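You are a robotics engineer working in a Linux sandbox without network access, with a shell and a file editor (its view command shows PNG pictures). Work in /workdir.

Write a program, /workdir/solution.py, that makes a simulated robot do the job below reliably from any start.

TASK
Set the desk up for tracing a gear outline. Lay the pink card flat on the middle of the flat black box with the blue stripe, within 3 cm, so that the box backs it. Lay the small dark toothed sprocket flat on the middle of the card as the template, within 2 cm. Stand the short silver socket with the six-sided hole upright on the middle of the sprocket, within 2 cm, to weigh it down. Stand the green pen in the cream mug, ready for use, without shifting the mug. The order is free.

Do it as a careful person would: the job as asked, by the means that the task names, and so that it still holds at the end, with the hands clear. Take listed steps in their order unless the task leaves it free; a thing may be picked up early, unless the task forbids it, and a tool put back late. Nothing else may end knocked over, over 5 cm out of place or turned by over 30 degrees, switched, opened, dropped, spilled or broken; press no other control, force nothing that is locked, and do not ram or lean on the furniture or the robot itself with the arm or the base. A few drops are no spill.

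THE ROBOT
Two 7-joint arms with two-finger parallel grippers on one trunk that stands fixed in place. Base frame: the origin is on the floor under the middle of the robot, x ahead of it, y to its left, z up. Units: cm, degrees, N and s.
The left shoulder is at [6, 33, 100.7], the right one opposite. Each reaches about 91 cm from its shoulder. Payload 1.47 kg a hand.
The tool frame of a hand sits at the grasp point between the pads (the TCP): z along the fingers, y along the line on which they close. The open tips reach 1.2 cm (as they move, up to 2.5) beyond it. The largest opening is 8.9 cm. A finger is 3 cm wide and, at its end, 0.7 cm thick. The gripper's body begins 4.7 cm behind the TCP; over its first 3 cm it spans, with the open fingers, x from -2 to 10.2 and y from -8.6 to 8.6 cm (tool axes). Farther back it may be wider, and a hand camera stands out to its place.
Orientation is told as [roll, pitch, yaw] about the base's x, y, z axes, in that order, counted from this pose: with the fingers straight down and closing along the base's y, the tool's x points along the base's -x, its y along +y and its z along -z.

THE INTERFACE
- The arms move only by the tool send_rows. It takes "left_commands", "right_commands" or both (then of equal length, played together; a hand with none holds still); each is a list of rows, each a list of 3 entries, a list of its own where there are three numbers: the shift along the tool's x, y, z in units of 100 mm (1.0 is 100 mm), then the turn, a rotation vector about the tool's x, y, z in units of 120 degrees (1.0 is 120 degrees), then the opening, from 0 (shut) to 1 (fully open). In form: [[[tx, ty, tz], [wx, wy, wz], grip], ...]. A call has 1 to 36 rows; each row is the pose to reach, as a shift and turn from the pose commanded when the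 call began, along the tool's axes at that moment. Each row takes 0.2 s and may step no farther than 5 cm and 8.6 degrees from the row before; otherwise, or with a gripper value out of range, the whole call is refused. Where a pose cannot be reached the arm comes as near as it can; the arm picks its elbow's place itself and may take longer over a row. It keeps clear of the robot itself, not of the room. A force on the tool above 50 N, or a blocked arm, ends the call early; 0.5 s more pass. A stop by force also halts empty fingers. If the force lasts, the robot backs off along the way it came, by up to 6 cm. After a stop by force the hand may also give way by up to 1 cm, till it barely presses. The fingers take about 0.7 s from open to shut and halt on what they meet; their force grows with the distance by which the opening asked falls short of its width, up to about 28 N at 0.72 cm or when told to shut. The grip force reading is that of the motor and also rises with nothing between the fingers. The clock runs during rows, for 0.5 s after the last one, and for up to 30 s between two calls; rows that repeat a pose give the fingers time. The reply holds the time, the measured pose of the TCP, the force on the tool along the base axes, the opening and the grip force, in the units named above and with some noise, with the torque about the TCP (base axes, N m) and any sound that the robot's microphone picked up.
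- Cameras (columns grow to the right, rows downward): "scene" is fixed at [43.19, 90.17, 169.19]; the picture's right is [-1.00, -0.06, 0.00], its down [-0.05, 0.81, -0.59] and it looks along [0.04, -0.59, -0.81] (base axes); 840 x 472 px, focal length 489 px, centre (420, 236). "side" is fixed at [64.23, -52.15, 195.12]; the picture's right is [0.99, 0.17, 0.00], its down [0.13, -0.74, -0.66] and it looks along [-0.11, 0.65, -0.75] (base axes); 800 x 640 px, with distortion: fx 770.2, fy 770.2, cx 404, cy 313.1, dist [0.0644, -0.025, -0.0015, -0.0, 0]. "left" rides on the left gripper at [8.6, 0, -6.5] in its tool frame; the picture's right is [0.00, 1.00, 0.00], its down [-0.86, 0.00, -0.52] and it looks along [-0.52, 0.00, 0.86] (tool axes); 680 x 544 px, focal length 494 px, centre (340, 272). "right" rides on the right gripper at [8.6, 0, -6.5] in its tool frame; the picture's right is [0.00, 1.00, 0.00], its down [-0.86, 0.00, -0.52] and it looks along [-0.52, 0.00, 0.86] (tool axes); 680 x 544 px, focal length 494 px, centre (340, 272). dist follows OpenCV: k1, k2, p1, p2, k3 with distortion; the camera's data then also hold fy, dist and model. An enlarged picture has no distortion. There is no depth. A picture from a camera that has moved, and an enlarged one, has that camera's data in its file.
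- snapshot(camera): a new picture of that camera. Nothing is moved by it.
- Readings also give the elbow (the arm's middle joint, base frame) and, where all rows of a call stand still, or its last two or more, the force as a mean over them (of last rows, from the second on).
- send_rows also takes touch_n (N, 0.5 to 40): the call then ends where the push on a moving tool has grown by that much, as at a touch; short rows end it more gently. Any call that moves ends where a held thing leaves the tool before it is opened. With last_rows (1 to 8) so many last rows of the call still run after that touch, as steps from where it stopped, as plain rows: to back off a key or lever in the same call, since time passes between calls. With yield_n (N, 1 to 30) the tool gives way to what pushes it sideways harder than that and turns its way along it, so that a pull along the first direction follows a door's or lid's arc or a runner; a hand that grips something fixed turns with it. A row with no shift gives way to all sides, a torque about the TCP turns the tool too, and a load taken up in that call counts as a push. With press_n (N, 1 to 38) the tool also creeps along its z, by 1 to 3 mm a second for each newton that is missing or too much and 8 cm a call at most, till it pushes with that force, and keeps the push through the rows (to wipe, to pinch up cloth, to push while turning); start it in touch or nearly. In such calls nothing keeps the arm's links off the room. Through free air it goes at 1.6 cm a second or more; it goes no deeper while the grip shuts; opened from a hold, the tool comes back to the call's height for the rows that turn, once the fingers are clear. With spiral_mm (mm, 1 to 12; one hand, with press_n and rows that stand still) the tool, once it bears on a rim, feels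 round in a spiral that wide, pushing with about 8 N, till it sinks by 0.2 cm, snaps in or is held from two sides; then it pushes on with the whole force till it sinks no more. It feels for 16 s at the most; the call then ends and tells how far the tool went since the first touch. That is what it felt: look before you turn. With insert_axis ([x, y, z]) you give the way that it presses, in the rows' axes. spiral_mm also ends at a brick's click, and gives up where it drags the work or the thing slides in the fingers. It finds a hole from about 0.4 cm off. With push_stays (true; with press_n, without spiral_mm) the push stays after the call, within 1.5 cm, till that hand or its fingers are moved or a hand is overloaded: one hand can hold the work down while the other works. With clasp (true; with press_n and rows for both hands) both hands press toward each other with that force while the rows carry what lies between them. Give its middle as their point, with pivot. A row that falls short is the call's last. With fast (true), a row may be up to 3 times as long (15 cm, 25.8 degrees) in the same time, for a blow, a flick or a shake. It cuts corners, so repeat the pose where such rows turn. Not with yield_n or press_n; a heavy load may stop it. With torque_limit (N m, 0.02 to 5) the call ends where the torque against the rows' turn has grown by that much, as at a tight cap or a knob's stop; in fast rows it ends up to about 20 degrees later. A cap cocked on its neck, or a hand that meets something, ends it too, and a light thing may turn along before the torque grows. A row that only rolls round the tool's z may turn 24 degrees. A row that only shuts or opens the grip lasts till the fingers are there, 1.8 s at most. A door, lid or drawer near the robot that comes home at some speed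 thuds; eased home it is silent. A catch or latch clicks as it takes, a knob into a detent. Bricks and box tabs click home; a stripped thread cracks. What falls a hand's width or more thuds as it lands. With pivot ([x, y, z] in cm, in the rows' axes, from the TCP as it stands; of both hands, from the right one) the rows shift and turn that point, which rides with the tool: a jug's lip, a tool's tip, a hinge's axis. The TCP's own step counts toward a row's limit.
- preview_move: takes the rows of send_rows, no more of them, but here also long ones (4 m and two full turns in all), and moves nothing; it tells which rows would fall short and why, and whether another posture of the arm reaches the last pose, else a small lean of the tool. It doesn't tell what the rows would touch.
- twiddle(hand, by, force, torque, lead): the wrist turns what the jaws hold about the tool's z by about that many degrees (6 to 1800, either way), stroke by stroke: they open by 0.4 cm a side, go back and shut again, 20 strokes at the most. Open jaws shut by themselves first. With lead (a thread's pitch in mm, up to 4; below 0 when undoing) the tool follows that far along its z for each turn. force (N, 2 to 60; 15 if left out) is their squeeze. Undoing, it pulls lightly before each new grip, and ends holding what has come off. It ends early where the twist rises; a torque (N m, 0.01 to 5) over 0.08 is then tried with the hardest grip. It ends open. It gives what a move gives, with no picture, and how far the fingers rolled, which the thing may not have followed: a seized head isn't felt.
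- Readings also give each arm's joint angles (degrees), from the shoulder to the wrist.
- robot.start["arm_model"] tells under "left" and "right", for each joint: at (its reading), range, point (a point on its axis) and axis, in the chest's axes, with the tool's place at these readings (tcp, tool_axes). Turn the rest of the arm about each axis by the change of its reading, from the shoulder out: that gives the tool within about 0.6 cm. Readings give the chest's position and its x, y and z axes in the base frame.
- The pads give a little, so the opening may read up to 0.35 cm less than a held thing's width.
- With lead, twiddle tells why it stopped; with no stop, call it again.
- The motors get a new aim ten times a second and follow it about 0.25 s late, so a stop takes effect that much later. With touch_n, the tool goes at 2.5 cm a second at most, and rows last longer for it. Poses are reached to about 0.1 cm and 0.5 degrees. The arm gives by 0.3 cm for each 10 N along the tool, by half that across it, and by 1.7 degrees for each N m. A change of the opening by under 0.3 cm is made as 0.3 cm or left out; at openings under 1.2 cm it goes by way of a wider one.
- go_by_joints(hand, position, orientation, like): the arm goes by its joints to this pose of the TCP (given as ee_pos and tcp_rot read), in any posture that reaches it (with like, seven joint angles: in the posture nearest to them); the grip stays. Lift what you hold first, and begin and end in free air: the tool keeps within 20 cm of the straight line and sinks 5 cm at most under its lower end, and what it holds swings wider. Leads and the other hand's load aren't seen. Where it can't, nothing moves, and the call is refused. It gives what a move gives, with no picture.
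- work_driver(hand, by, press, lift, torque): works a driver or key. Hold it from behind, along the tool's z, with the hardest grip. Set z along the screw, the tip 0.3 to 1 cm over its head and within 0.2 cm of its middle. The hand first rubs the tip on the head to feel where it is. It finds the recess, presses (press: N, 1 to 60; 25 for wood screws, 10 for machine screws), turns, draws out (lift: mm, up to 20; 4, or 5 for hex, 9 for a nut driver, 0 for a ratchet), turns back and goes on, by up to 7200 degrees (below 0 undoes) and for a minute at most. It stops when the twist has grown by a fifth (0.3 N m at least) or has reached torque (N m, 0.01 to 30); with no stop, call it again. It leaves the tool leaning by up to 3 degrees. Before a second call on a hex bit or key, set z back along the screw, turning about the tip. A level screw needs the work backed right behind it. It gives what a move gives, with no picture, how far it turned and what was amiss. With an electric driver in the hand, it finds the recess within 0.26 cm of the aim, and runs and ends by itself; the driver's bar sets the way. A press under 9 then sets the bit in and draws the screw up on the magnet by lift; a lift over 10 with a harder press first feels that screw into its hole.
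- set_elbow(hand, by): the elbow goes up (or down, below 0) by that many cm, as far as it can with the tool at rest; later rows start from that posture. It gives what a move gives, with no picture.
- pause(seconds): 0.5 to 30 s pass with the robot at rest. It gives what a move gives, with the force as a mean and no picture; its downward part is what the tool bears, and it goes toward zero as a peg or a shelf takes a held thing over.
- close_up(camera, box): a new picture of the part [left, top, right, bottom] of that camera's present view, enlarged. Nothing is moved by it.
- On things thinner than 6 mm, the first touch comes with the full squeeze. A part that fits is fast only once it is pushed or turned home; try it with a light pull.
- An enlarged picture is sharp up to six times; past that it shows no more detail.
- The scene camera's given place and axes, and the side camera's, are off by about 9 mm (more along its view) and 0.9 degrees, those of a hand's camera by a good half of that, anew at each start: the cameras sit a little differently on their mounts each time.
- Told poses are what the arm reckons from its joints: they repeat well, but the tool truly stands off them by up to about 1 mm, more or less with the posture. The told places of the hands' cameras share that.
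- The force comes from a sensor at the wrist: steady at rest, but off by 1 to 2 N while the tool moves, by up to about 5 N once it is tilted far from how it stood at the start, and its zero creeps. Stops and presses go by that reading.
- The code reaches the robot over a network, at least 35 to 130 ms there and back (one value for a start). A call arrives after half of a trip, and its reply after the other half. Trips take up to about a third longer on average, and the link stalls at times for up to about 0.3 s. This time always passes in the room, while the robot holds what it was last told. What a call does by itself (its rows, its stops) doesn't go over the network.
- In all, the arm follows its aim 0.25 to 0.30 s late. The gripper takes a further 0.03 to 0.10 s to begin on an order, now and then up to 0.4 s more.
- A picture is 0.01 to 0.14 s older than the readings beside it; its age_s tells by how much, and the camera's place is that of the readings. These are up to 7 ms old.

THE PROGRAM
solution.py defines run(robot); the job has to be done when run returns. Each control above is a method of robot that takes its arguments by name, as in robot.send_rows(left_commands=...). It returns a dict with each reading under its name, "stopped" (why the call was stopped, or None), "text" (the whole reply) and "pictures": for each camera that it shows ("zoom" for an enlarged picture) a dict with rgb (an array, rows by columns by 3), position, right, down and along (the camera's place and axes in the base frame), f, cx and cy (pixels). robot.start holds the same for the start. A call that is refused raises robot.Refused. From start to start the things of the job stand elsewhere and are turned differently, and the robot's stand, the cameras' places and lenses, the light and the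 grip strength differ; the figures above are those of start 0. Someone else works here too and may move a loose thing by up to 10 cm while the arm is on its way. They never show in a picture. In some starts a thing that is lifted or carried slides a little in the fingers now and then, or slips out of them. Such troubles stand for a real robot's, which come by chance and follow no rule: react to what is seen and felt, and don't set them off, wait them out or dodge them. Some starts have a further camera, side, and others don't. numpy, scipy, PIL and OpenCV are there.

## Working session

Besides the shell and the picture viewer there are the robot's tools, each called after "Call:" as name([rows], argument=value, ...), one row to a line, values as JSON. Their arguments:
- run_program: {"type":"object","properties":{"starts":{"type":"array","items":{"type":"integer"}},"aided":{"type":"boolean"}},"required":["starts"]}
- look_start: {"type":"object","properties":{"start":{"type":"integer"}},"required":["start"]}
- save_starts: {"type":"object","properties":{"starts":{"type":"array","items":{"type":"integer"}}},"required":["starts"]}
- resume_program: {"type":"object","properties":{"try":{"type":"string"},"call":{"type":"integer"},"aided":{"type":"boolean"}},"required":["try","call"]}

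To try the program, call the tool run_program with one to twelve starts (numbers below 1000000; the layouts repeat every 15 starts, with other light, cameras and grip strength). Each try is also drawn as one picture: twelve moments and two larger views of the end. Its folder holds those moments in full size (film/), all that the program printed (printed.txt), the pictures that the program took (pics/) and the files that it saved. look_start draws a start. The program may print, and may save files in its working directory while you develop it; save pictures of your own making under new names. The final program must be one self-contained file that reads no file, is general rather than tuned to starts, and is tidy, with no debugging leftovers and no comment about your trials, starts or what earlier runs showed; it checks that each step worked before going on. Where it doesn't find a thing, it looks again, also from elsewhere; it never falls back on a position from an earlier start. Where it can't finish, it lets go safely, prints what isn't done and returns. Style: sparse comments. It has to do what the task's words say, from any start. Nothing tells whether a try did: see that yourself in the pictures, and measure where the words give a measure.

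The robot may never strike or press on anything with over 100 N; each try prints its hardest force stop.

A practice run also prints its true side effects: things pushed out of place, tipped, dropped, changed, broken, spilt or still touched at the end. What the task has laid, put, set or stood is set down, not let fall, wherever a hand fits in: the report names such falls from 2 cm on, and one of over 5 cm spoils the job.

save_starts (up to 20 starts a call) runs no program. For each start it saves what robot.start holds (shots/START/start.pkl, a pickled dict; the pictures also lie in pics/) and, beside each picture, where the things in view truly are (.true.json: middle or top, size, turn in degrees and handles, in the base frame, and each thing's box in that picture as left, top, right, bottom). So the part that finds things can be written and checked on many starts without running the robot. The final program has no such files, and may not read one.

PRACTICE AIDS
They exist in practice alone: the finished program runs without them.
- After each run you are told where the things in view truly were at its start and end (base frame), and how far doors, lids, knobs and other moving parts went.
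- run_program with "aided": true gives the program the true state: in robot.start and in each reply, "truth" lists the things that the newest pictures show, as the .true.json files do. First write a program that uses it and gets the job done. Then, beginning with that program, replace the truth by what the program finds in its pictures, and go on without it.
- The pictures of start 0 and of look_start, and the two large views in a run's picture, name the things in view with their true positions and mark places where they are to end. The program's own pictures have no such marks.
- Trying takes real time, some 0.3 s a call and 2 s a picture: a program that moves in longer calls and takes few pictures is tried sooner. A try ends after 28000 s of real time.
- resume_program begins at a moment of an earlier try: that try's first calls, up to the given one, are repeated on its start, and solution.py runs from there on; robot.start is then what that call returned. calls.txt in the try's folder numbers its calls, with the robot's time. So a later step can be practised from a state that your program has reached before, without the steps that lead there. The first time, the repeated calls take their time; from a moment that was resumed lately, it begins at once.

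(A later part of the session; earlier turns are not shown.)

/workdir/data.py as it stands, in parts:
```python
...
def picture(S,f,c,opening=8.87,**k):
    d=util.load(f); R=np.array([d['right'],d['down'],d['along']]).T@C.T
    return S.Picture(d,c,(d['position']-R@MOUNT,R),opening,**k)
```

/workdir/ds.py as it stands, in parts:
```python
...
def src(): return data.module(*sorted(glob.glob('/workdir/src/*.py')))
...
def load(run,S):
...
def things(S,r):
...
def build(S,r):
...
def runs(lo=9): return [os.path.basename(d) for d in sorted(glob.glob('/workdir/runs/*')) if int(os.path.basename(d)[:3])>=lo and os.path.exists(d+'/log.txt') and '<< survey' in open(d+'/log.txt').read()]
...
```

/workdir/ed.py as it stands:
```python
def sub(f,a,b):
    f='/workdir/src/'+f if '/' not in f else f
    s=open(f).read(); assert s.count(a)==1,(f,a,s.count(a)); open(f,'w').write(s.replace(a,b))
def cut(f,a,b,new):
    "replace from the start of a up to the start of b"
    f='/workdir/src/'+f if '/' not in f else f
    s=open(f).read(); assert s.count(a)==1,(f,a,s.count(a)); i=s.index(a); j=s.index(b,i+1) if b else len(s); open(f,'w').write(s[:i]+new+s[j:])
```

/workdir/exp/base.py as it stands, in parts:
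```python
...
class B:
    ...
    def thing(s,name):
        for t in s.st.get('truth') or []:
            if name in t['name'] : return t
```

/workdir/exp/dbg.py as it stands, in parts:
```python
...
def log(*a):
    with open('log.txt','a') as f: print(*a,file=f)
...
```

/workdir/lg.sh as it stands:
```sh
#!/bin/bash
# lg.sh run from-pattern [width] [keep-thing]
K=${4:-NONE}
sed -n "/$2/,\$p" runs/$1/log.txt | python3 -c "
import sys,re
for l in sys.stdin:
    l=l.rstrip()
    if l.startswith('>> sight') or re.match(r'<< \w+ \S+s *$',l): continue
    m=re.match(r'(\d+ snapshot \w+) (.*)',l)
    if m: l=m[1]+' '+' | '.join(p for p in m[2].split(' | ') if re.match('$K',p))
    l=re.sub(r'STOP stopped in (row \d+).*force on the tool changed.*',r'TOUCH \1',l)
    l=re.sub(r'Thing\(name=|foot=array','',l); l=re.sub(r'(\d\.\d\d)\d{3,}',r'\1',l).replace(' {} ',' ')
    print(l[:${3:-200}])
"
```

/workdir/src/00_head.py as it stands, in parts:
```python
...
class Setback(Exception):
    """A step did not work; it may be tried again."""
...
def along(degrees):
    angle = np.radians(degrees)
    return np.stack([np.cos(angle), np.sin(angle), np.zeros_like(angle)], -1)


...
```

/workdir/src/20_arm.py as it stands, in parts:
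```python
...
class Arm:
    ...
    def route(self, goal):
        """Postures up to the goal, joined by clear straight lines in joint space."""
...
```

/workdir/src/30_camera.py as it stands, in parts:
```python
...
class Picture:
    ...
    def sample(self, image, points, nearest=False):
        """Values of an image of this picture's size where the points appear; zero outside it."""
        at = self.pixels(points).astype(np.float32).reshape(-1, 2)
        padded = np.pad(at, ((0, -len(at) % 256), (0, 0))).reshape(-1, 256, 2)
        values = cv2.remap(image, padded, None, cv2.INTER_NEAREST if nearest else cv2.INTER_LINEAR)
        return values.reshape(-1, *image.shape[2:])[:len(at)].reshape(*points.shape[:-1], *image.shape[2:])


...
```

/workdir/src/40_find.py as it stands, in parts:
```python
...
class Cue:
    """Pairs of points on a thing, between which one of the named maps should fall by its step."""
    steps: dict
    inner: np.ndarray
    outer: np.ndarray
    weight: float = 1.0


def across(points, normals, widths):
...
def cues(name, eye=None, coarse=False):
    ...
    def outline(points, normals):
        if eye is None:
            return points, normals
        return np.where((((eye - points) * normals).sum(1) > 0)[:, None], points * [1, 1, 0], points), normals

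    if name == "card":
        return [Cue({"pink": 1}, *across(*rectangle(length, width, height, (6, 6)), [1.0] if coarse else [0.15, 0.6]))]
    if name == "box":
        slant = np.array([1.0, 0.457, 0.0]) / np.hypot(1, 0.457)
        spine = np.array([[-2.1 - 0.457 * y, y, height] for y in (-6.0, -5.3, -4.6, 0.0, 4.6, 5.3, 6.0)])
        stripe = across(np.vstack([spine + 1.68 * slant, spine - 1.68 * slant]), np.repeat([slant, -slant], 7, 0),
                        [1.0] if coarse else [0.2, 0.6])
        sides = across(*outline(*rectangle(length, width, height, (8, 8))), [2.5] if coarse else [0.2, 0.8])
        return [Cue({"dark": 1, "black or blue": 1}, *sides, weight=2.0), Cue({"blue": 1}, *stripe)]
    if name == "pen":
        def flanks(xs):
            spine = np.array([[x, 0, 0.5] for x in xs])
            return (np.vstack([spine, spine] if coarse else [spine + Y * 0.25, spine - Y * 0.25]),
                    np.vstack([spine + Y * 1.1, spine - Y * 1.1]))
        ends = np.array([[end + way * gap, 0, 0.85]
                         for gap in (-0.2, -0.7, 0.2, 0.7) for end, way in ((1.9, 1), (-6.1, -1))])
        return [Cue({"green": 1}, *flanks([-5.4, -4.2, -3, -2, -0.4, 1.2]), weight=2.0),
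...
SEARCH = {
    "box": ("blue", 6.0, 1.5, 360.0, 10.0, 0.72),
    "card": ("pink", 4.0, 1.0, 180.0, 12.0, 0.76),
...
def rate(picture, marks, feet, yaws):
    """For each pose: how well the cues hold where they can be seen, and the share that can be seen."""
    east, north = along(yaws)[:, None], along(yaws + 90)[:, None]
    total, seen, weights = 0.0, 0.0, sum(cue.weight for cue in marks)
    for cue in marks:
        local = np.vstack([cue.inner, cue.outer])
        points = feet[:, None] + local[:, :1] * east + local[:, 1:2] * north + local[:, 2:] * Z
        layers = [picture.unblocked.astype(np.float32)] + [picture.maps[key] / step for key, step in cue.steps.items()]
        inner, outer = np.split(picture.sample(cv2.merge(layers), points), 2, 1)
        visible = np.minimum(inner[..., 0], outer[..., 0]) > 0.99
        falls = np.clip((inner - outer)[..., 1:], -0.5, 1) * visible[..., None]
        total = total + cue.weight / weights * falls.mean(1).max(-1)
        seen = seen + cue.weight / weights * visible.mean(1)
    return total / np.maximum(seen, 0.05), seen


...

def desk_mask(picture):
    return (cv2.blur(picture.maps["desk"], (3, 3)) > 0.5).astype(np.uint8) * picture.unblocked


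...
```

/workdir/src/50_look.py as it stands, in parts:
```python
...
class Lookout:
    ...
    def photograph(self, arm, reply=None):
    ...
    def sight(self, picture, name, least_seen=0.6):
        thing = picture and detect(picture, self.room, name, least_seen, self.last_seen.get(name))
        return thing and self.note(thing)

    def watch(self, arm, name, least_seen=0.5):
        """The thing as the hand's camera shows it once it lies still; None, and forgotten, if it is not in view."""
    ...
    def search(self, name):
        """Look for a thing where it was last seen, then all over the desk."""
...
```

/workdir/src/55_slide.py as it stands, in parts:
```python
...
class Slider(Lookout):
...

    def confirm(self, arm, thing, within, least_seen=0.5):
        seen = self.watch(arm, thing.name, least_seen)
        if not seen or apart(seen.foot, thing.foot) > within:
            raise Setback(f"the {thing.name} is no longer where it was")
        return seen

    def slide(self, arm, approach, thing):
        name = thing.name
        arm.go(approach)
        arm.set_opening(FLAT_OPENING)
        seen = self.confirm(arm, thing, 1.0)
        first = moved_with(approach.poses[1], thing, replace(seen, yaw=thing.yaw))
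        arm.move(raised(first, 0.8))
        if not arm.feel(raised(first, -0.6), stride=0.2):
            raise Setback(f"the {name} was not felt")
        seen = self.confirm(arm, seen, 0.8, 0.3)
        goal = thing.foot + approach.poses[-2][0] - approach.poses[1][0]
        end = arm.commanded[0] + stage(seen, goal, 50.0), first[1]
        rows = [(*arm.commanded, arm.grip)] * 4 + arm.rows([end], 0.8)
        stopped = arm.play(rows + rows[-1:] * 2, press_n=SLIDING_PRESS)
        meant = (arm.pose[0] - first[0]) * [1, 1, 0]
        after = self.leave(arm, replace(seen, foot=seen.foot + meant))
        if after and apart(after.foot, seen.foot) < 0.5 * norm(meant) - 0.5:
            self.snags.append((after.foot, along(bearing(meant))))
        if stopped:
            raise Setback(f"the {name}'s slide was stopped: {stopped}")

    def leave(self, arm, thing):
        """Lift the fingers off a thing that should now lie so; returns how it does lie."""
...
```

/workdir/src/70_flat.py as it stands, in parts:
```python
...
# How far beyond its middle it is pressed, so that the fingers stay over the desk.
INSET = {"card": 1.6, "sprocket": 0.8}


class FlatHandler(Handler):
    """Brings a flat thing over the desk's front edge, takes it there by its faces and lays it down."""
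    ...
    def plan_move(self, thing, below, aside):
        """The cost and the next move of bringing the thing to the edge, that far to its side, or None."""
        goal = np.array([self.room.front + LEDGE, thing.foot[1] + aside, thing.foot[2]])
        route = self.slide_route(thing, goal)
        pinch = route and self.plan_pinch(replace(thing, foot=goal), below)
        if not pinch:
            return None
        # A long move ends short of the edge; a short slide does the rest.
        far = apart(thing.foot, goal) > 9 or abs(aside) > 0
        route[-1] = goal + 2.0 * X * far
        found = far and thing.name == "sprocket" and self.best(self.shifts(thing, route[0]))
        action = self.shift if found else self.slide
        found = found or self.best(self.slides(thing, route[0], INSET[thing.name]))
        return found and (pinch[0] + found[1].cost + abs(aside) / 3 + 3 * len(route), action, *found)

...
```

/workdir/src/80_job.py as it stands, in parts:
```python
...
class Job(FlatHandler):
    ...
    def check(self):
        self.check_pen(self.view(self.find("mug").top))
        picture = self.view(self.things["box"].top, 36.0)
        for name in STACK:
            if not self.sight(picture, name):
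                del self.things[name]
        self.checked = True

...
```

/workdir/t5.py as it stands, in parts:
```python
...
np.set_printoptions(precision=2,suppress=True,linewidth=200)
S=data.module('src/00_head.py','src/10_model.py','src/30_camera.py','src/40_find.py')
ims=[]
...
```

```bash
cd /workdir && ./lg.sh 030_start9 '>> lay sprocket' 200 sprocket | head -42; ls runs/030_start9/pics | wc -l; ls runs/030_start9/pics | sed -n '40,70p' | tr '\n' ' '; cat mont.py pc.py
```

```text
>> lay sprocket card
>> plan_pinch 'sprocket', ([ 31.  , -18.43,  81.94]), yaw=6.92, score=0.99) 'card', ([69.41,  3.16, 85.94]), yaw=149.5, score=0.90)
<< plan_pinch 3.2s ('left', 'cost 11.8 z[ 0.98 -0.17 -0.  ] q[66, 53, 40, 116, -108, 116, -115]')
>> plan_pinch 'sprocket', ([ 31.  , -12.43,  81.94]), yaw=6.92, score=0.99) 'card', ([69.41,  3.16, 85.94]), yaw=149.5, score=0.90)
<< plan_pinch 3.5s ('left', 'cost 11.1 z[ 1.  0. -0.] q[93, 44, 11, 115, -83, 101, 70]')
>> plan_pinch 'sprocket', ([ 31.  , -24.43,  81.94]), yaw=6.92, score=0.99) 'card', ([69.41,  3.16, 85.94]), yaw=149.5, score=0.90)
<< plan_pinch 3.9s ('left', 'cost 13.9 z[ 0.87 -0.5  -0.  ] q[67, 43, 30, 127, -124, 100, -112]')
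>> plan_pinch 'sprocket', ([31.  , -6.43, 81.94]), yaw=6.92, score=0.99) 'card', ([69.41,  3.16, 85.94]), yaw=149.5, score=0.90)
<< plan_pinch 4.2s ('left', 'cost 11.5 z[ 0.98  0.17 -0.  ] q[92, 44, 12, 115, -74, 105, 72]')
>> plan_pinch 'sprocket', ([ 31.  , -30.43,  81.94]), yaw=6.92, score=0.99) 'card', ([69.41,  3.16, 85.94]), yaw=149.5, score=0.90)
<< plan_pinch 1.4s ('right', 'cost 19.3 z[ 0.64 -0.77 -0.  ] q[50, 36, 34, 147, -51, 106, -80]')
>> plan_pinch 'sprocket', ([31.  , -0.43, 81.94]), yaw=6.92, score=0.99) 'card', ([69.41,  3.16, 85.94]), yaw=149.5, score=0.90)
<< plan_pinch 3.9s ('right', 'cost 11.7 z[ 0.94 -0.34 -0.  ] q[84, 44, 19, 117, -67, 111, 77]')
>> plan_pinch 'sprocket', ([ 31.  , -36.43,  81.94]), yaw=6.92, score=0.99) 'card', ([69.41,  3.16, 85.94]), yaw=149.5, score=0.90)
<< plan_pinch 1.1s ('right', 'cost 18.9 z[ 0.64  0.77 -0.  ] q[-48, 37, -36, 145, 51, 108, 80]')
>> plan_pinch 'sprocket', ([31.  ,  5.57, 81.94]), yaw=6.92, score=0.99) 'card', ([69.41,  3.16, 85.94]), yaw=149.5, score=0.90)
<< plan_pinch 3.6s ('right', 'cost 10.8 z[ 0.98 -0.17 -0.  ] q[88, 44, 17, 116, -75, 107, 73]')
>> plan_pinch 'sprocket', ([ 31.  , -42.43,  81.94]), yaw=6.92, score=0.99) 'card', ([69.41,  3.16, 85.94]), yaw=149.5, score=0.90)
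<< plan_pinch 2.0s ('right', 'cost 16.2 z[ 0.77  0.64 -0.  ] q[-57, 38, -35, 141, 54, 110, -98]')
>> plan_pinch 'sprocket', ([31.  , 13.57, 81.94]), yaw=6.92, score=0.99) 'card', ([69.41,  3.16, 85.94]), yaw=149.5, score=0.90)
<< plan_pinch 3.4s ('right', 'cost 10.9 z[ 0.98  0.17 -0.  ] q[75, 44, 29, 125, -98, 108, 73]')
>> plan_pinch 'sprocket', ([ 31.  , -50.43,  81.94]), yaw=6.92, score=0.99) 'card', ([69.41,  3.16, 85.94]), yaw=149.5, score=0.90)
<< plan_pinch 2.0s ('right', 'cost 13.2 z[ 0.94  0.34 -0.  ] q[-67, 38, -36, 144, 63, 111, -96]')
>> slide 'sprocket', ([ 82.86, -18.43,  81.94]), yaw=6.92, score=0.99)
112 t255.2 go_by right 0 [74.23, -14.74, 96.84] [-26.6, 23.2, -165.9] F [-0.1, 0.4, 0.2] op 6.16 0.0 q [7, 35, 0, 78, 37, 54, -31]
113 t256.8 go_by right 0 [80.43, -22.52, 94.05] [0.1, 30.1, -128.0] F [-0.4, 0.5, -0.2] op 6.16 0.0 q [2, 46, 1, 63, 27, 54, -62]
114 preview ok
115 t257.8 send_ right 1 [80.4, -22.51, 94.1] [0.1, 30.2, -128.0] F [-0.4, 0.4, 0.0] op 3.64 0.0 q [2, 46, 1, 63, 27, 54, -62]
116 snapshot right sprocket [82.6, -18.5, 82.3] y-48.0 t0
<< sight 0.1s 'sprocket', ([ 82.67, -18.29,  81.94]), yaw=5.76, score=0.99)
117 t259.7 send_ right 4 [83.32, -18.42, 86.25] [0.1, 30.2, -128.0] F [-0.3, 0.1, 0.1] op 3.64 0.0 q [5, 60, 2, 51, 26, 50, -60]
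118 t261.5 send_ right 7 {'touch_n': 2.5} [83.34, -18.44, 85.5] [0.1, 30.1, -128.0] F [-0.8, 0.2, 1.4] op 3.64 0.3 q [5, 61, 2, 51, 26, 49, -60] TOUCH row 6
119 snapshot right sprocket [82.6, -18.5, 82.3] y-48.0 t0
<< sight 0.1s None
120 pause {'seconds': 0.6}
121 snapshot right sprocket [82.6, -18.5, 82.3] y-48.0 t0
<< sight 0.1s None
!! slide the sprocket is no longer where it was
!! lay the sprocket is no longer where it was
!! advance the sprocket is no longer where it was
>> recover
122 preview ok
122
070_left.png 075_left.json 075_left.png 078_left.json 078_left.png 083_left.json 083_left.png 085_left.json 085_left.png 089_left.json 089_left.png 092_left.json 092_left.png 096_left.json 096_left.png 121_right.json 121_right.png 129_right.json 129_right.png 131_right.json 131_right.png 137_right.json 137_right.png 140_right.json 140_right.png 142_right.json 142_right.png 150_right.json 150_right.png 157_right.json 157_right.png import sys,cv2,numpy as np
def mont(files,cols,scale,out,labels=None):
    ims=[]
    for i,f in enumerate(files):
        im=cv2.imread(f) if isinstance(f,str) else f
        im=cv2.resize(im,None,fx=scale,fy=scale,interpolation=cv2.INTER_AREA if scale<1 else cv2.INTER_CUBIC)
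        lab=labels[i] if labels else (f if isinstance(f,str) else '')
        cv2.putText(im,lab[-40:],(3,14),0,0.45,(0,255,255),1)
        ims.append(im)
    h=max(i.shape[0] for i in ims);w=max(i.shape[1] for i in ims)
    rows=(len(ims)+cols-1)//cols
    M=np.zeros((rows*h,cols*w,3),np.uint8)
    for k,i in enumerate(ims): M[k//cols*h:k//cols*h+i.shape[0],k%cols*w:k%cols*w+i.shape[1]]=i
    cv2.imwrite(out,M)
if __name__=='__main__':
    mont(sys.argv[4:],int(sys.argv[2]),float(sys.argv[3]),sys.argv[1])
"""pc.py run n1 n2 ... : picture files for the logged call numbers"""
import sys,glob,re
def files(run):
    d='/workdir/runs/'+run
    snaps=[int(l.split()[0]) for l in open(d+'/log.txt') if re.match(r'\d+ snapshot',l)]
    fs=[f for f in sorted(glob.glob(d+'/pics/*.png')) if '/000_' not in f]
    return dict(zip(snaps,fs))
if __name__=='__main__':
    F=files(sys.argv[1]); print(' '.join(F[int(n)] for n in sys.argv[2:]))Traceback (most recent call last):
  File "<string>", line 10, in <module>
    print(l[:200])
    ~~~~~^^^^^^^^^
BrokenPipeError: [Errno 32] Broken pipe
```

```bash
cd /workdir && ./lg.sh 030_start8 '>> check' 220 'box|card' | head -70
```

```text
>> check
212 t352.1 go_by left 0 [65.63, 38.69, 109.69] [-9.7, 21.0, -125.1] F [-0.5, 0.4, -1.2] op 7.08 0.1 q [8, 22, -6, 70, -21, 85, 60]
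213 t353.6 go_by left 0 [58.36, 48.32, 111.67] [0.1, 30.8, -89.8] F [-0.3, 0.6, -1.7] op 7.08 0.0 q [8, 10, -13, 87, -29, 82, 89]  like [4, 10, -9, 87, -30, 82, 89] [ 58.4  48.3 111.6]
214 t354.9 send_ left 1 [58.33, 48.36, 111.58] [0.1, 30.8, -89.9] F [-0.5, 0.5, -1.2] op 8.88 0.1 q [8, 10, -13, 87, -29, 82, 89]
215 snapshot left card [76.8, 18.3, 86.1] y-94.0 t0 | box [77.4, 18.6, 84.0] y-91.0 t0
<< sight 0.1s 'mug', ([58.44, 52.33, 82.09]), yaw=305.0, score=0.94)
green 2.05
216 t356.5 go_by left 0 [69.33, 13.76, 110.67] [-0.7, 42.8, -150.1] F [-0.3, 0.1, -1.2] op 8.88 0.1 q [25, 18, 2, 84, -43, 60, 74]
217 snapshot left card [76.8, 18.3, 86.1] y-94.0 t0 | box [77.4, 18.6, 84.0] y-91.0 t0
<< sight 0.2s None
<< sight 0.1s None
<< sight 0.1s 'sprocket', ([76.76, 18.04, 82.09]), yaw=10.38, score=0.64)
<< sight 0.1s 'socket', ([77.19, 18.19, 82.69]), yaw=-2.50, score=0.81)
>> advance card
>> search box
218 t358.3 go_by left 0 [69.32, 13.78, 106.68] [-0.1, 43.1, -149.9] F [-0.5, 0.2, -1.1] op 8.88 0.0 q [25, 18, 1, 90, -45, 54, 78]
219 snapshot left card [76.8, 18.3, 86.1] y-94.0 t0 | box [77.4, 18.6, 84.0] y-91.0 t0
<< sight 0.2s None
220 t359.8 go_by left 0 [70.33, 13.31, 106.75] [0.0, 43.1, -149.9] F [-0.7, 0.0, -1.1] op 8.88 0.1 q [25, 21, 1, 86, -45, 55, 77]
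221 snapshot left card [76.8, 18.3, 86.1] y-94.0 t0 | box [77.4, 18.6, 84.0] y-91.0 t0
<< sight 0.2s None
222 t361.6 go_by left 0 [70.26, 37.38, 106.69] [0.4, 43.1, -149.9] F [-0.6, 0.2, -1.2] op 8.88 0.0 q [15, 8, -16, 106, -35, 31, 55]
223 snapshot left card [76.8, 18.3, 86.1] y-94.0 t0 | box [77.4, 18.6, 84.0] y-91.0 t0
<< sight 0.3s None
224 t364.0 go_by left 0 [70.3, -1.36, 106.76] [0.0, 43.1, 150.1] F [-0.7, -0.9, -0.8] op 8.88 0.0 q [19, 22, 10, 91, -5, 24, 1]
225 snapshot left card [76.8, 18.3, 86.1] y-94.0 t0 | box [77.4, 18.6, 84.0] y-91.0 t0
<< sight 0.0s None
226 t367.2 go_by left 0 [46.64, 14.57, 108.08] [0.1, 30.9, -120.2] F [-0.5, 0.5, -1.1] op 8.88 0.0 q [25, -6, 15, 108, -29, 83, 104]
227 snapshot left card [76.8, 18.3, 86.1] y-94.0 t0 | box [77.4, 18.6, 84.0] y-91.0 t0
<< sight 0.2s None
228 t369.9 go_by left 0 [48.7, 37.84, 108.12] [0.0, 30.9, -90.0] F [-0.6, 0.5, -1.4] op 8.88 0.0 q [10, -9, 0, 112, -31, 84, 105]  like [14, -9, -4, 112, -31, 84, 105] [ 48.7  38.  108.1]
229 snapshot left card [76.8, 18.3, 86.1] y-94.0 t0 | box [77.4, 18.6, 84.0] y-91.0 t0
<< sight 0.2s None
230 t372.8 go_by left 0 [44.79, -5.9, 108.08] [-0.2, 30.8, 179.8] F [-0.6, 0.0, -0.8] op 8.88 0.0 q [31, -1, 22, 108, -29, 57, 66]
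231 snapshot left card [76.8, 18.3, 86.1] y-94.0 t0 | box [77.4, 18.6, 84.0] y-91.0 t0
<< sight 0.0s None
232 t374.2 go_by left 0 [66.57, 19.9, 106.07] [1.5, 42.2, -146.3] F [-1.1, 0.6, -0.7] op 8.88 0.0 q [16, 9, 6, 102, -46, 50, 80]
233 t375.4 go_by left 0 [71.17, 53.41, 103.99] [0.3, 55.8, -119.7] F [-0.9, 0.3, -2.1] op 8.88 0.1 q [2, 20, -12, 97, -62, 42, 93]
234 snapshot left card [76.8, 18.3, 86.1] y-94.0 t0 | box [77.4, 18.6, 84.0] y-91.0 t0
<< sight 0.3s None
235 t378.0 go_by left 0 [71.39, 53.52, 117.52] [0.1, 56.0, -119.5] F [-0.8, -0.1, -1.8] op 8.88 0.0 q [2, 17, -10, 82, -51, 54, 75]
236 t379.2 go_by left 0 [59.19, 58.56, 122.8] [-6.2, 44.4, -120.5] F [-1.0, 0.2, -1.1] op 8.88 0.0 q [-3, 3, -11, 87, -38, 66, 56]
237 t380.6 go_by left 0 [47.21, 58.19, 125.99] [-7.7, 31.5, -125.7] F [-0.6, 0.5, -1.2] op 8.88 0.0 q [-14, -12, -6, 91, -26, 79, 37]
238 t382.4 go_by left 0 [27.37, 45.4, 128.44] [-0.1, 15.0, -150.1] F [-0.7, 0.4, -0.6] op 8.88 0.1 q [-30, -40, 0, 100, 0, 105, 0]
239 t384.1 go_by right 0 [53.2, -45.18, 119.97] [6.7, 28.9, 164.3] F [0.4, 1.3, 0.6] op 3.56 0.0 q [-26, -18, 12, 108, -5, 62, 5]
240 t386.6 go_by right 0 [69.08, -30.08, 106.66] [0.2, 43.0, 180.0] F [0.8, 0.6, 0.5] op 3.56 0.0 q [-17, 4, 20, 116, -10, 18, 11]
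241 t387.8 send_ right 1 [69.09, -30.09, 106.66] [0.2, 43.0, 180.0] F [0.8, 0.6, 0.5] op 8.88 0.1 q [-17, 4, 20, 116, -10, 18, 11]
242 snapshot right card [76.8, 18.3, 86.1] y-94.0 t0 | box [77.4, 18.6, 84.0] y-91.0 t0
<< sight 0.0s None
243 t390.6 go_by right 0 [53.24, -45.35, 119.94] [6.2, 29.0, 163.9] F [0.6, 0.7, 0.5] op 8.88 0.0 q [-24, -18, 10, 108, -5, 61, 6]
244 t392.4 go_by right 0 [27.4, -45.29, 128.42] [-0.1, 15.4, 150.1] F [0.3, 0.6, 0.2] op 8.88 0.1 q [-30, -40, 0, 100, 0, 105, 0]
245 t395.2 go_by left 0 [46.71, 62.55, 108.03] [-0.2, 30.9, -120.2] F [-0.7, 0.6, -1.1] op 8.88 0.0 q [-29, -15, -2, 125, -22, 45, 41]
246 snapshot left card [76.8, 18.3, 86.1] y-94.0 t0 | box [77.4, 18.6, 84.0] y-91.0 t0
<< sight 0.2s None
247 t396.9 go_by left 0 [61.19, 43.89, 108.44] [-7.2, 30.5, -154.8] F [-0.3, 0.8, -0.8] op 8.88 0.0 q [-16, -3, 10, 112, -22, 47, 33]
248 t398.2 go_by left 0 [66.54, 19.0, 107.93] [-9.5, 29.0, 172.8] F [-0.7, 0.1, -0.6] op 8.88 0.1 q [-2, 8, 21, 99, -24, 48, 25]
249 t399.6 go_by left 0 [46.58, -26.57, 108.13] [-0.2, 30.7, 120.2] F [-1.3, -1.1, 0.3] op 8.88 0.1 q [28, 32, 39, 74, -24, 51, 8]
250 snapshot left card [76.8, 18.3, 86.1] y-94.0 t0 | box [77.4, 18.6, 84.0] y-91.0 t0
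<< sight 0.0s None
251 t401.3 go_by left 0 [56.13, 20.69, 122.03] [-12.2, 19.8, 162.5] F [-0.8, 0.3, -0.7] op 8.88 0.1 q [-2, -4, 20, 87, -11, 78, 4]
252 t403.7 go_by left 0 [27.45, 45.27, 128.45] [0.1, 15.0, -149.8] F [-0.6, 0.5, -0.6] op 8.88 0.0 q [-30, -40, 0, 100, 0, 105, 0]
253 t406.1 go_by right 0 [52.9, -49.42, 121.16] [-3.2, 29.3, 172.2] F [0.2, 0.9, 0.6] op 8.88 0.1 q [-30, -15, 5, 103, 14, 65, -21]
254 t407.7 go_by right 0 [68.98, -53.99, 106.69] [-0.3, 42.9, 179.9] F [0.6, 0.9, 0.3] op 8.88 0.1 q [-26, 11, 6, 104, 30, 27, -43]  like [-30, 11, 10, 104, 28, 27, -41] [ 69.1 -54.  106.7]
255 snapshot right card [76.8, 18.3, 86.1] y-94.0 t0 | box [77.4, 18.6, 84.0] y-91.0 t0
<< sight 0.0s None
256 t409.7 go_by right 0 [45.14, -56.03, 108.1] [0.1, 31.2, -150.1] F [0.8, 0.9, 0.2] op 8.88 0.0 q [-36, -14, -7, 119, 30, 68, -83]
257 snapshot right card [76.8, 18.3, 86.1] y-94.0 t0 | box [77.4, 18.6, 84.0] y-91.0 t0
<< sight 0.0s None
258 t411.4 go_by right 0 [57.03, -67.69, 107.68] [2.6, 30.3, 177.8] F [0.3, 0.7, 0.4] op 8.88 0.1 q [-35, 8, -4, 100, 22, 48, -47]  like [-29, 8, -10, 100, 23, 48, -47] [ 57.1 -67.7 107.7]
259 t413.0 go_by right 0 [70.25, -73.34, 106.66] [0.2, 43.0, 150.2] F [0.6, 0.9, 0.5] op 8.88 0.1 q [-23, 29, -12, 81, 14, 28, -11]
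```

```bash
cd /workdir && python3 mont.py m.png 3 0.8 $(python3 pc.py 030_start8 217 219 227) $(python3 pc.py 030_start9 119) $(python3 pc.py 029_start4 58 170)
```

```text
(no output)
```

View /workdir/m.png

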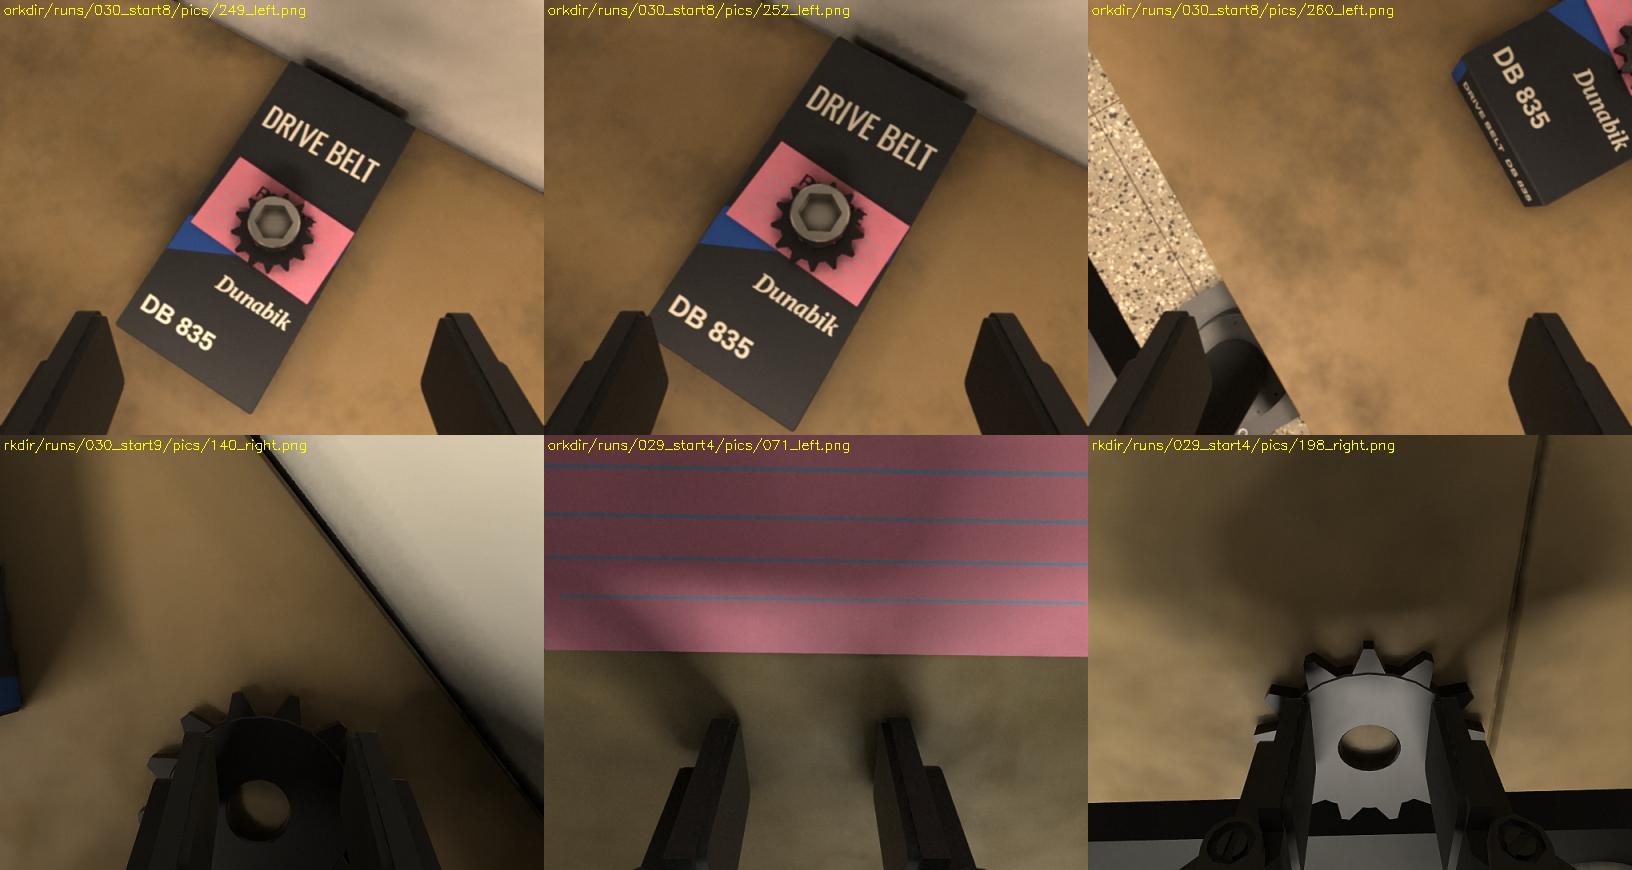

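```bash
cd /workdir && python3 - <<'EOF'
from ed import *
sub('40_find.py','''    weight: float = 1.0
''','''    weight: float = 1.0
    may_be_covered: bool = False
''')
sub('40_find.py','''        return [Cue({"dark": 1, "black or blue": 1}, *sides, weight=2.0), Cue({"blue": 1}, *stripe)]''',
'''        return [Cue({"dark": 1, "black or blue": 1}, *sides, weight=2.0), Cue({"blue": 1}, *stripe, may_be_covered=True)]''')
sub('40_find.py','''        visible = np.minimum(inner[..., 0], outer[..., 0]) > 0.99
        falls = np.clip((inner - outer)[..., 1:], -0.5, 1) * visible[..., None]
        total = total + cue.weight / weights * falls.mean(1).max(-1)
''','''        visible = np.minimum(inner[..., 0], outer[..., 0]) > 0.99
        falls = np.clip((inner - outer)[..., 1:], -0.5, 1)
        if cue.may_be_covered:
            falls[picture.sample(picture.maps["pink"], points[:, :len(cue.inner)]) > 0.5] = 0.8
        total = total + cue.weight / weights * (falls * visible[..., None]).mean(1).max(-1)
''')
sub('40_find.py','"box": ("blue", 6.0,','"box": ("blue", 8.0,')
sub('40_find.py','''def desk_mask(picture):''','''def bare_share(picture, thing):
    """How much of the place where the thing should lie shows the desk instead."""
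    rim = thing.outline(-0.5 if thing.name == "pen" else -0.9) - thing.foot
    points = thing.top + np.vstack([rim * share for share in (1.0, 0.8, 0.6)])
    bare, visible = (picture.sample(image, points, True) for image in (desk_mask(picture), picture.unblocked))
    return bare.sum() / max(visible.sum(), 8)


def desk_mask(picture):''')
sub('55_slide.py','''        seen = self.confirm(arm, seen, 0.8, 0.3)
''','''        if bare_share(self.photograph(arm), seen) > 0.35:
            self.leave(arm, seen)
            raise Setback(f"the {name} is not under the fingers")
''')
sub('55_slide.py','''    def confirm(self, arm, thing, within, least_seen=0.5):
        seen = self.watch(arm, thing.name, least_seen)''','''    def confirm(self, arm, thing, within):
        seen = self.watch(arm, thing.name)''')
sub('80_job.py','''            if not self.sight(picture, name):
                del self.things[name]
''','''            if not self.sight(picture, name):
                self.search(name)
''')
sub('70_flat.py','''        route[-1] = goal + 2.0 * X * far
''','''        route[-1] = goal + SHORT_OF_EDGE[thing.name] * X * far
''')
sub('70_flat.py','''INSET = {"card": 1.6, "sprocket": 0.8}
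''','''INSET = {"card": 1.6, "sprocket": 0.8}
# A long move ends that far short; a short slide does the rest.
SHORT_OF_EDGE = {"card": 2.5, "sprocket": 5.0}
''')
sub('70_flat.py','''        # A long move ends short of the edge; a short slide does the rest.
''','')
EOF
cat data.py | head -60; cat runs/030_start9/pics/140_right.json; cat ev2.py | head -50
```

```text
import glob,json,re,numpy as np,util,types
def module(*parts):
    m=types.ModuleType('S'); import sys; sys.modules['S']=m
    exec(compile(''.join(open(f).read() for f in parts),'S','exec'),m.__dict__); return m
NAMES={'index card':'card','drive belt box':'box','thirteen-tooth sprocket':'sprocket','socket':'socket','pen':'pen','mug':'mug'}
def truth(s):
    T={}
    for f in glob.glob(f'/workdir/shots/{s%15}/pics/*.true.json'):
        for t in json.load(open(f))['things']:
            if t['name'] in NAMES:
                c=np.array(t['centre']); c[2]=82; y=t['yaw']; n=NAMES[t['name']]
                if n=='mug': c-=1.9*np.array([np.cos(np.radians(y)),np.sin(np.radians(y)),0])
                if n=='box': y+=90
                T[n]=(c,y)
    return T
def hand_pics(d): return [(f,f.split('_')[-1][:-4]) for f in sorted(glob.glob(d+'/pics/*.png')) if re.search('_(left|right).png',f)]
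MOUNT=np.array([8.6,0,-6.5]); C=np.array([[0,1,0],[-.8561,0,-.5168],[-.5168,0,.8561]]).T
def picture(S,f,c,opening=8.87,**k):
    d=util.load(f); R=np.array([d['right'],d['down'],d['along']]).T@C.T
    return S.Picture(d,c,(d['position']-R@MOUNT,R),opening,**k)
{"position": [85.98, -15.15, 95.41], "right": [0.7878, -0.6159, 0.002], "down": [-0.6158, -0.7877, 0.0167], "along": [-0.0087, -0.0144, -0.9998], "f": 494.5, "cx": 340.0, "cy": 272.0, "age_s": 0.108}"""raw scores of true and false fits"""
import sys,ds,numpy as np
S=ds.src(); lo=int(sys.argv[1]); names=sys.argv[2:]
np.set_printoptions(precision=2,suppress=True)
R={n:([],[]) for n in names}
fits=[]; _r=S.refine
def refine(*a): r=_r(*a); fits.append(r); return r
S.refine=refine
for run in ds.runs(lo):
    for r in ds.load(run,S):
        if not r['truth']: continue
        p,room,T,held=ds.build(S,r)
        for name in names:
            if name in held: continue
            t=T.get(name); keep=room.things.pop(name,None); fits.clear()
            S.detect(p,room,name,0.5)
            if keep: room.things[name]=keep
            tag='%s:%d'%(run,r['n'])
            good=[f for f in fits if t and S.apart(f[0].foot,t.foot)<1.2]
            if t and t.tilt<10:
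                seen=S.rate(p,S.cues(name,t.local(p.eye)),t.foot[None],np.array([t.yaw]))[1][0]
                v=t.top-p.eye; dist=np.linalg.norm(v); sl=np.degrees(np.arccos(-v[2]/dist))
                if seen>.55 and sl<58 and dist<65:
                    b=max(good,key=lambda f:f[0].score) if good else None
                    R[name][0].append((b[0].score if b else 0,seen,S.apart(b[0].foot,t.foot) if b else 9,tag,'ASK'*(name in r['asked']),'d%.0f s%.0f'%(dist,sl)))
            for f in fits:
                if f[1]>=.5 and (not t or S.apart(f[0].foot,t.foot)>2): R[name][1].append((f[0].score,f[1],tag,f[0].foot,'d%.0f'%np.linalg.norm(f[0].foot-p.eye)))
for n,(tr,fa) in R.items():
    print('==',n,len(tr),'true; median %.2f'%np.median([t[0] for t in tr]),'err p50/p95/max',np.percentile([t[2] for t in tr if t[2]<9],[50,95,100]))
    for t in sorted(tr)[:8]: print('  T %.2f seen %.2f err %.2f'%t[:3],*t[3:])
    for t in sorted(fa,key=lambda t:-t[0])[:8]: print('  F %.2f seen %.2f'%t[:2],*t[2:])
```

```bash
cd /workdir && cat ds.py
```

```text
"""offline dataset from logged runs"""
import glob,re,os,pickle,json,numpy as np,data,pc
def src(): return data.module(*sorted(glob.glob('/workdir/src/*.py')))
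def parse(run):
    F=pc.files(run); op={'left':8.87,'right':8.87}; out=[]; level=81.95; ctx=[]
    for l in open(f'/workdir/runs/{run}/log.txt'):
        m=re.match(r'\d+ t\S+ \S+ (left|right) .* op (\S+)',l)
        if m: op[m[1]]=float(m[2])
        m=re.match(r'<< _feel_desk \S+ (\S+)',l)
        if m: level=float(m[1])
        m=re.match(r'(\d+) snapshot (left|right) ?(.*)',l)
        if m and int(m[1]) in F:
            T={}
            for p in m[3].split(' | '):
                q=re.match(r'(\w+) (\[.*\]) y(\S+) t(\S+)',p)
                if q: T[q[1]]=(np.array(json.loads(q[2])),float(q[3]),float(q[4]))
            out.append(dict(run=run,n=int(m[1]),f=F[int(m[1])],side=m[2],opening=op[m[2]],truth=T,asked=[]))
        m=re.match(r'>> sight (\w+)',l)
        if m and out: out[-1]['asked'].append(m[1])
    return out,level
def load(run,S):
    cf=f'/workdir/runs/{run}/ds.pkl'
    if os.path.exists(cf): return pickle.load(open(cf,'rb'))
    rows,level=parse(run)
    first=[data.picture(S,f,c) for f,c in data.hand_pics(f'/workdir/runs/{run}') if '/000_' in f]
    sv=[r for r in rows if not r['asked']][:8]
    P=first+[data.picture(S,r['f'],r['side']) for r in sv]
    cal=S.Calibration(P); cal.pin_level(level)
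    room=S.Room(); room.level=level
    for p in P: p.mask_hand(.25)
    S.measure_desk(room,P)
    for r in rows: r.update(mount=cal.mount(r['side']).copy(),level=level,desk=(room.front,room.back,room.ends),tone=[p.desk_tone for p in P if p.camera==r['side']][-1])
    pickle.dump(rows,open(cf,'wb')); return rows
def things(S,r):
    T={}
    for n,(c,y,t) in r['truth'].items():
        if n not in S.SIZES: continue
        c=c.copy(); c[2]-=S.SIZES[n][2]/2+(82-r['level'])
        if n=='mug': c-=1.9*S.along(y)
        if n=='box': y+=90
        T[n]=S.Thing(n,c,y); T[n].tilt=t
    return T
def build(S,r):
    p=data.picture(S,r['f'],r['side'],r['opening'],desk_tone=r['tone'])
    T=things(S,r); room=S.Room(); room.level=r['level']; room.front,room.back,room.ends=r['desk']
    held=[n for n,t in T.items() if np.linalg.norm(t.middle-p.pose[0])<9 and n not in('box','mug') and (t.tilt>20 or t.foot[2]>87.5) and abs(r['opening']-{'pen':1.15,'card':.25,'sprocket':7.2,'socket':4.17}[n])<.25]
    for n in held:
        t=T.pop(n)
        if n!='pen' and n!='card': p.load=S.held_spheres(t,p.pose)
    if 'pen' in T and T['pen'].tilt>20: T.pop('pen')
    p.set_mount(r['mount']); p.mask_hand(.25)
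    room.things.update(T); return p,room,T,held
def runs(lo=9): return [os.path.basename(d) for d in sorted(glob.glob('/workdir/runs/*')) if int(os.path.basename(d)[:3])>=lo and os.path.exists(d+'/log.txt') and '<< survey' in open(d+'/log.txt').read()]
if __name__=='__main__':
    S=src()
    for run in runs(): print(run,len(load(run,S)))
```

```bash
cd /workdir && export OMP_NUM_THREADS=1 && cat > t20.py <<'EOF'
import ds,numpy as np,re,sys
S=ds.src()
for run in ds.runs(29):
    L=open(f'runs/{run}/log.txt').read().split('\n'); touch={}; name=None
    for i,l in enumerate(L):
        m=re.match(r">> slide Thing\(name='(\w+)'",l)
        if m: name=m[1]
        if re.match(r'(<<|!!) slide',l): name=None
        if name and 'touch_n' in l and 'snapshot' in L[i+1]: touch[int(L[i+1].split()[0])]=name
    out=[]
    for r in ds.load(run,S):
        if r['n'] in touch:
            p,room,T,held=ds.build(S,r); t=T.get(touch[r['n']])
            if not t: out.append('%s?'%touch[r['n']]); continue
            off=[S.bare_share(p,S.replace(t,foot=t.foot+d*S.along(a))) for d in (0.4,3,7) for a in (0,90,180,270)]
            out.append('%s:%d %.2f (%.2f | %s | %.2f)'%(t.name[:2],r['n'],S.bare_share(p,t),max(off[:4]),' '.join('%.1f'%x for x in off[4:8]),min(off[8:])))
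    print(run,*out[:6],sep='\n   ',flush=True)
EOF
python3 t20.py > o1.txt 2>&1; cat o1.txt
```

```text
029_start0
   ca:66 0.00 (0.00 | 0.5 0.3 0.3 0.2 | 0.38)
   ca:78 0.00 (0.00 | 0.5 0.3 0.0 0.2 | 0.00)
   sp:132 0.00 (0.00 | 0.6 0.3 0.1 0.6 | 0.00)
029_start1
   ca:64 0.00 (0.00 | 0.5 0.3 0.3 0.2 | 0.30)
   sp:123 0.00 (0.02 | 0.6 0.1 0.0 0.6 | 0.00)
029_start14
   ca:55 0.00 (0.07 | 0.0 0.0 0.4 0.1 | 0.00)
   ca:69 0.00 (0.00 | 0.5 0.2 0.0 0.3 | 0.13)
   ca:79 0.00 (0.00 | 0.5 0.2 0.0 0.3 | 0.00)
   sp:136 0.00 (0.02 | 0.6 0.5 0.1 0.2 | 0.12)
029_start2
   ca:56 0.00 (0.00 | 0.5 0.3 0.5 0.3 | 0.52)
   sp:112 0.00 (0.06 | 0.7 0.6 0.6 0.6 | 0.76)
029_start4
   ca:58 0.00 (0.00 | 0.0 0.0 0.4 0.0 | 0.00)
   ca:77 0.00 (0.00 | 0.6 0.2 0.0 0.3 | 0.00)
   ca:87 0.00 (0.00 | 0.5 0.2 0.0 0.2 | 0.00)
   ca:100 0.00 (0.00 | 0.5 0.2 0.0 0.2 | 0.00)
   ca:112 0.00 (0.00 | 0.5 0.2 0.0 0.2 | 0.00)
   sp:170 0.00 (0.00 | 0.6 0.6 0.0 0.5 | 0.00)
029_start7
   ca:83 0.00 (0.00 | 0.4 0.3 0.1 0.3 | 0.21)
   ca:95 0.00 (0.00 | 0.5 0.3 0.0 0.3 | 0.00)
   sp:151 0.00 (0.02 | 0.6 0.3 0.0 0.6 | 0.00)
   sp:169 0.00 (0.00 | 0.6 0.3 0.0 0.5 | 0.04)
030_start10
   ca:64 0.00 (0.00 | 0.5 0.3 0.0 0.3 | 0.00)
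   sp:104 0.00 (0.02 | 0.6 0.7 0.1 0.1 | 0.00)
   sp:120 0.00 (0.02 | 0.6 0.7 0.1 0.1 | 0.00)
   sp:136 0.00 (0.02 | 0.6 0.7 0.1 0.1 | 0.00)
   sp:155 0.00 (0.02 | 0.6 0.7 0.1 0.1 | 0.00)
   sp:171 0.00 (0.02 | 0.6 0.7 0.0 0.1 | 0.00)
030_start11
   ca:58 0.00 (0.00 | 0.5 0.2 0.0 0.3 | 0.00)
   sp:119 0.00 (0.00 | 0.5 0.3 0.0 0.5 | 0.12)
030_start12
   ca:64 0.00 (0.00 | 0.5 0.3 0.5 0.3 | 0.53)
   ca:76 0.00 (0.00 | 0.5 0.3 0.0 0.3 | 0.00)
   sp:122 0.00 (0.05 | 0.3 0.6 0.8 0.6 | 0.94)
   sp:154 0.00 (0.05 | 0.4 0.4 0.2 0.7 | 0.01)
030_start13
   ca:63 0.00 (0.00 | 0.3 0.3 0.2 0.3 | 0.48)
   ca:76 0.00 (0.00 | 0.5 0.3 0.3 0.3 | 0.54)
   ca:88 0.00 (0.00 | 0.5 0.3 0.0 0.3 | 0.00)
   sp:129 0.00 (0.04 | 0.6 0.7 0.1 0.2 | 0.00)
   sp:145 0.00 (0.04 | 0.6 0.7 0.1 0.1 | 0.00)
   sp:161 0.00 (0.04 | 0.6 0.7 0.1 0.1 | 0.00)
030_start3
   ca:55 0.00 (0.00 | 0.5 0.3 0.5 0.3 | 0.53)
   ca:65 0.00 (0.00 | 0.5 0.3 0.0 0.3 | 0.00)
   ca:77 0.00 (0.00 | 0.5 0.3 0.0 0.3 | 0.00)
   sp:116 0.00 (0.00 | 0.6 0.3 0.5 0.6 | 0.62)
   sp:155 0.00 (0.00 | 0.6 0.2 0.0 0.7 | 0.00)
030_start5
   ca:57 0.00 (0.00 | 0.5 0.2 0.0 0.2 | 0.00)
   ca:69 0.00 (0.00 | 0.5 0.2 0.0 0.2 | 0.00)
   sp:129 0.00 (0.00 | 0.7 0.5 0.0 0.2 | 0.00)
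030_start6
   pe:32 0.00 (1.00 | 0.0 0.0 1.0 0.0 | 0.00)
   pe:42 0.16 (1.00 | 0.2 0.4 1.0 0.3 | 0.29)
   ca:57 0.00 (0.00 | 0.5 0.3 0.0 0.3 | 0.00)
   sp:119 0.02 (0.06 | 0.4 0.7 0.2 0.5 | 0.02)
   pe:189 0.32 (1.00 | 0.2 0.4 1.0 0.1 | 0.29)
   pe:201 0.31 (0.96 | 0.7 0.4 1.0 0.3 | 0.40)
030_start8
   ca:81 0.00 (0.00 | 0.5 0.3 0.3 0.3 | 0.53)
   sp:138 0.02 (0.03 | 0.4 0.6 0.0 0.6 | 0.00)
030_start9
   ca:65 0.00 (0.00 | 0.5 0.3 0.0 0.3 | 0.00)
   ca:77 0.00 (0.00 | 0.5 0.3 0.0 0.4 | 0.00)
   sp:119 0.00 (0.00 | 0.5 0.7 0.3 0.1 | 0.00)
   sp:137 0.00 (0.00 | 0.5 0.7 0.3 0.1 | 0.00)
   sp:155 0.00 (0.00 | 0.5 0.7 0.3 0.1 | 0.00)
   sp:174 0.00 (0.00 | 0.5 0.7 0.2 0.1 | 0.00)
```

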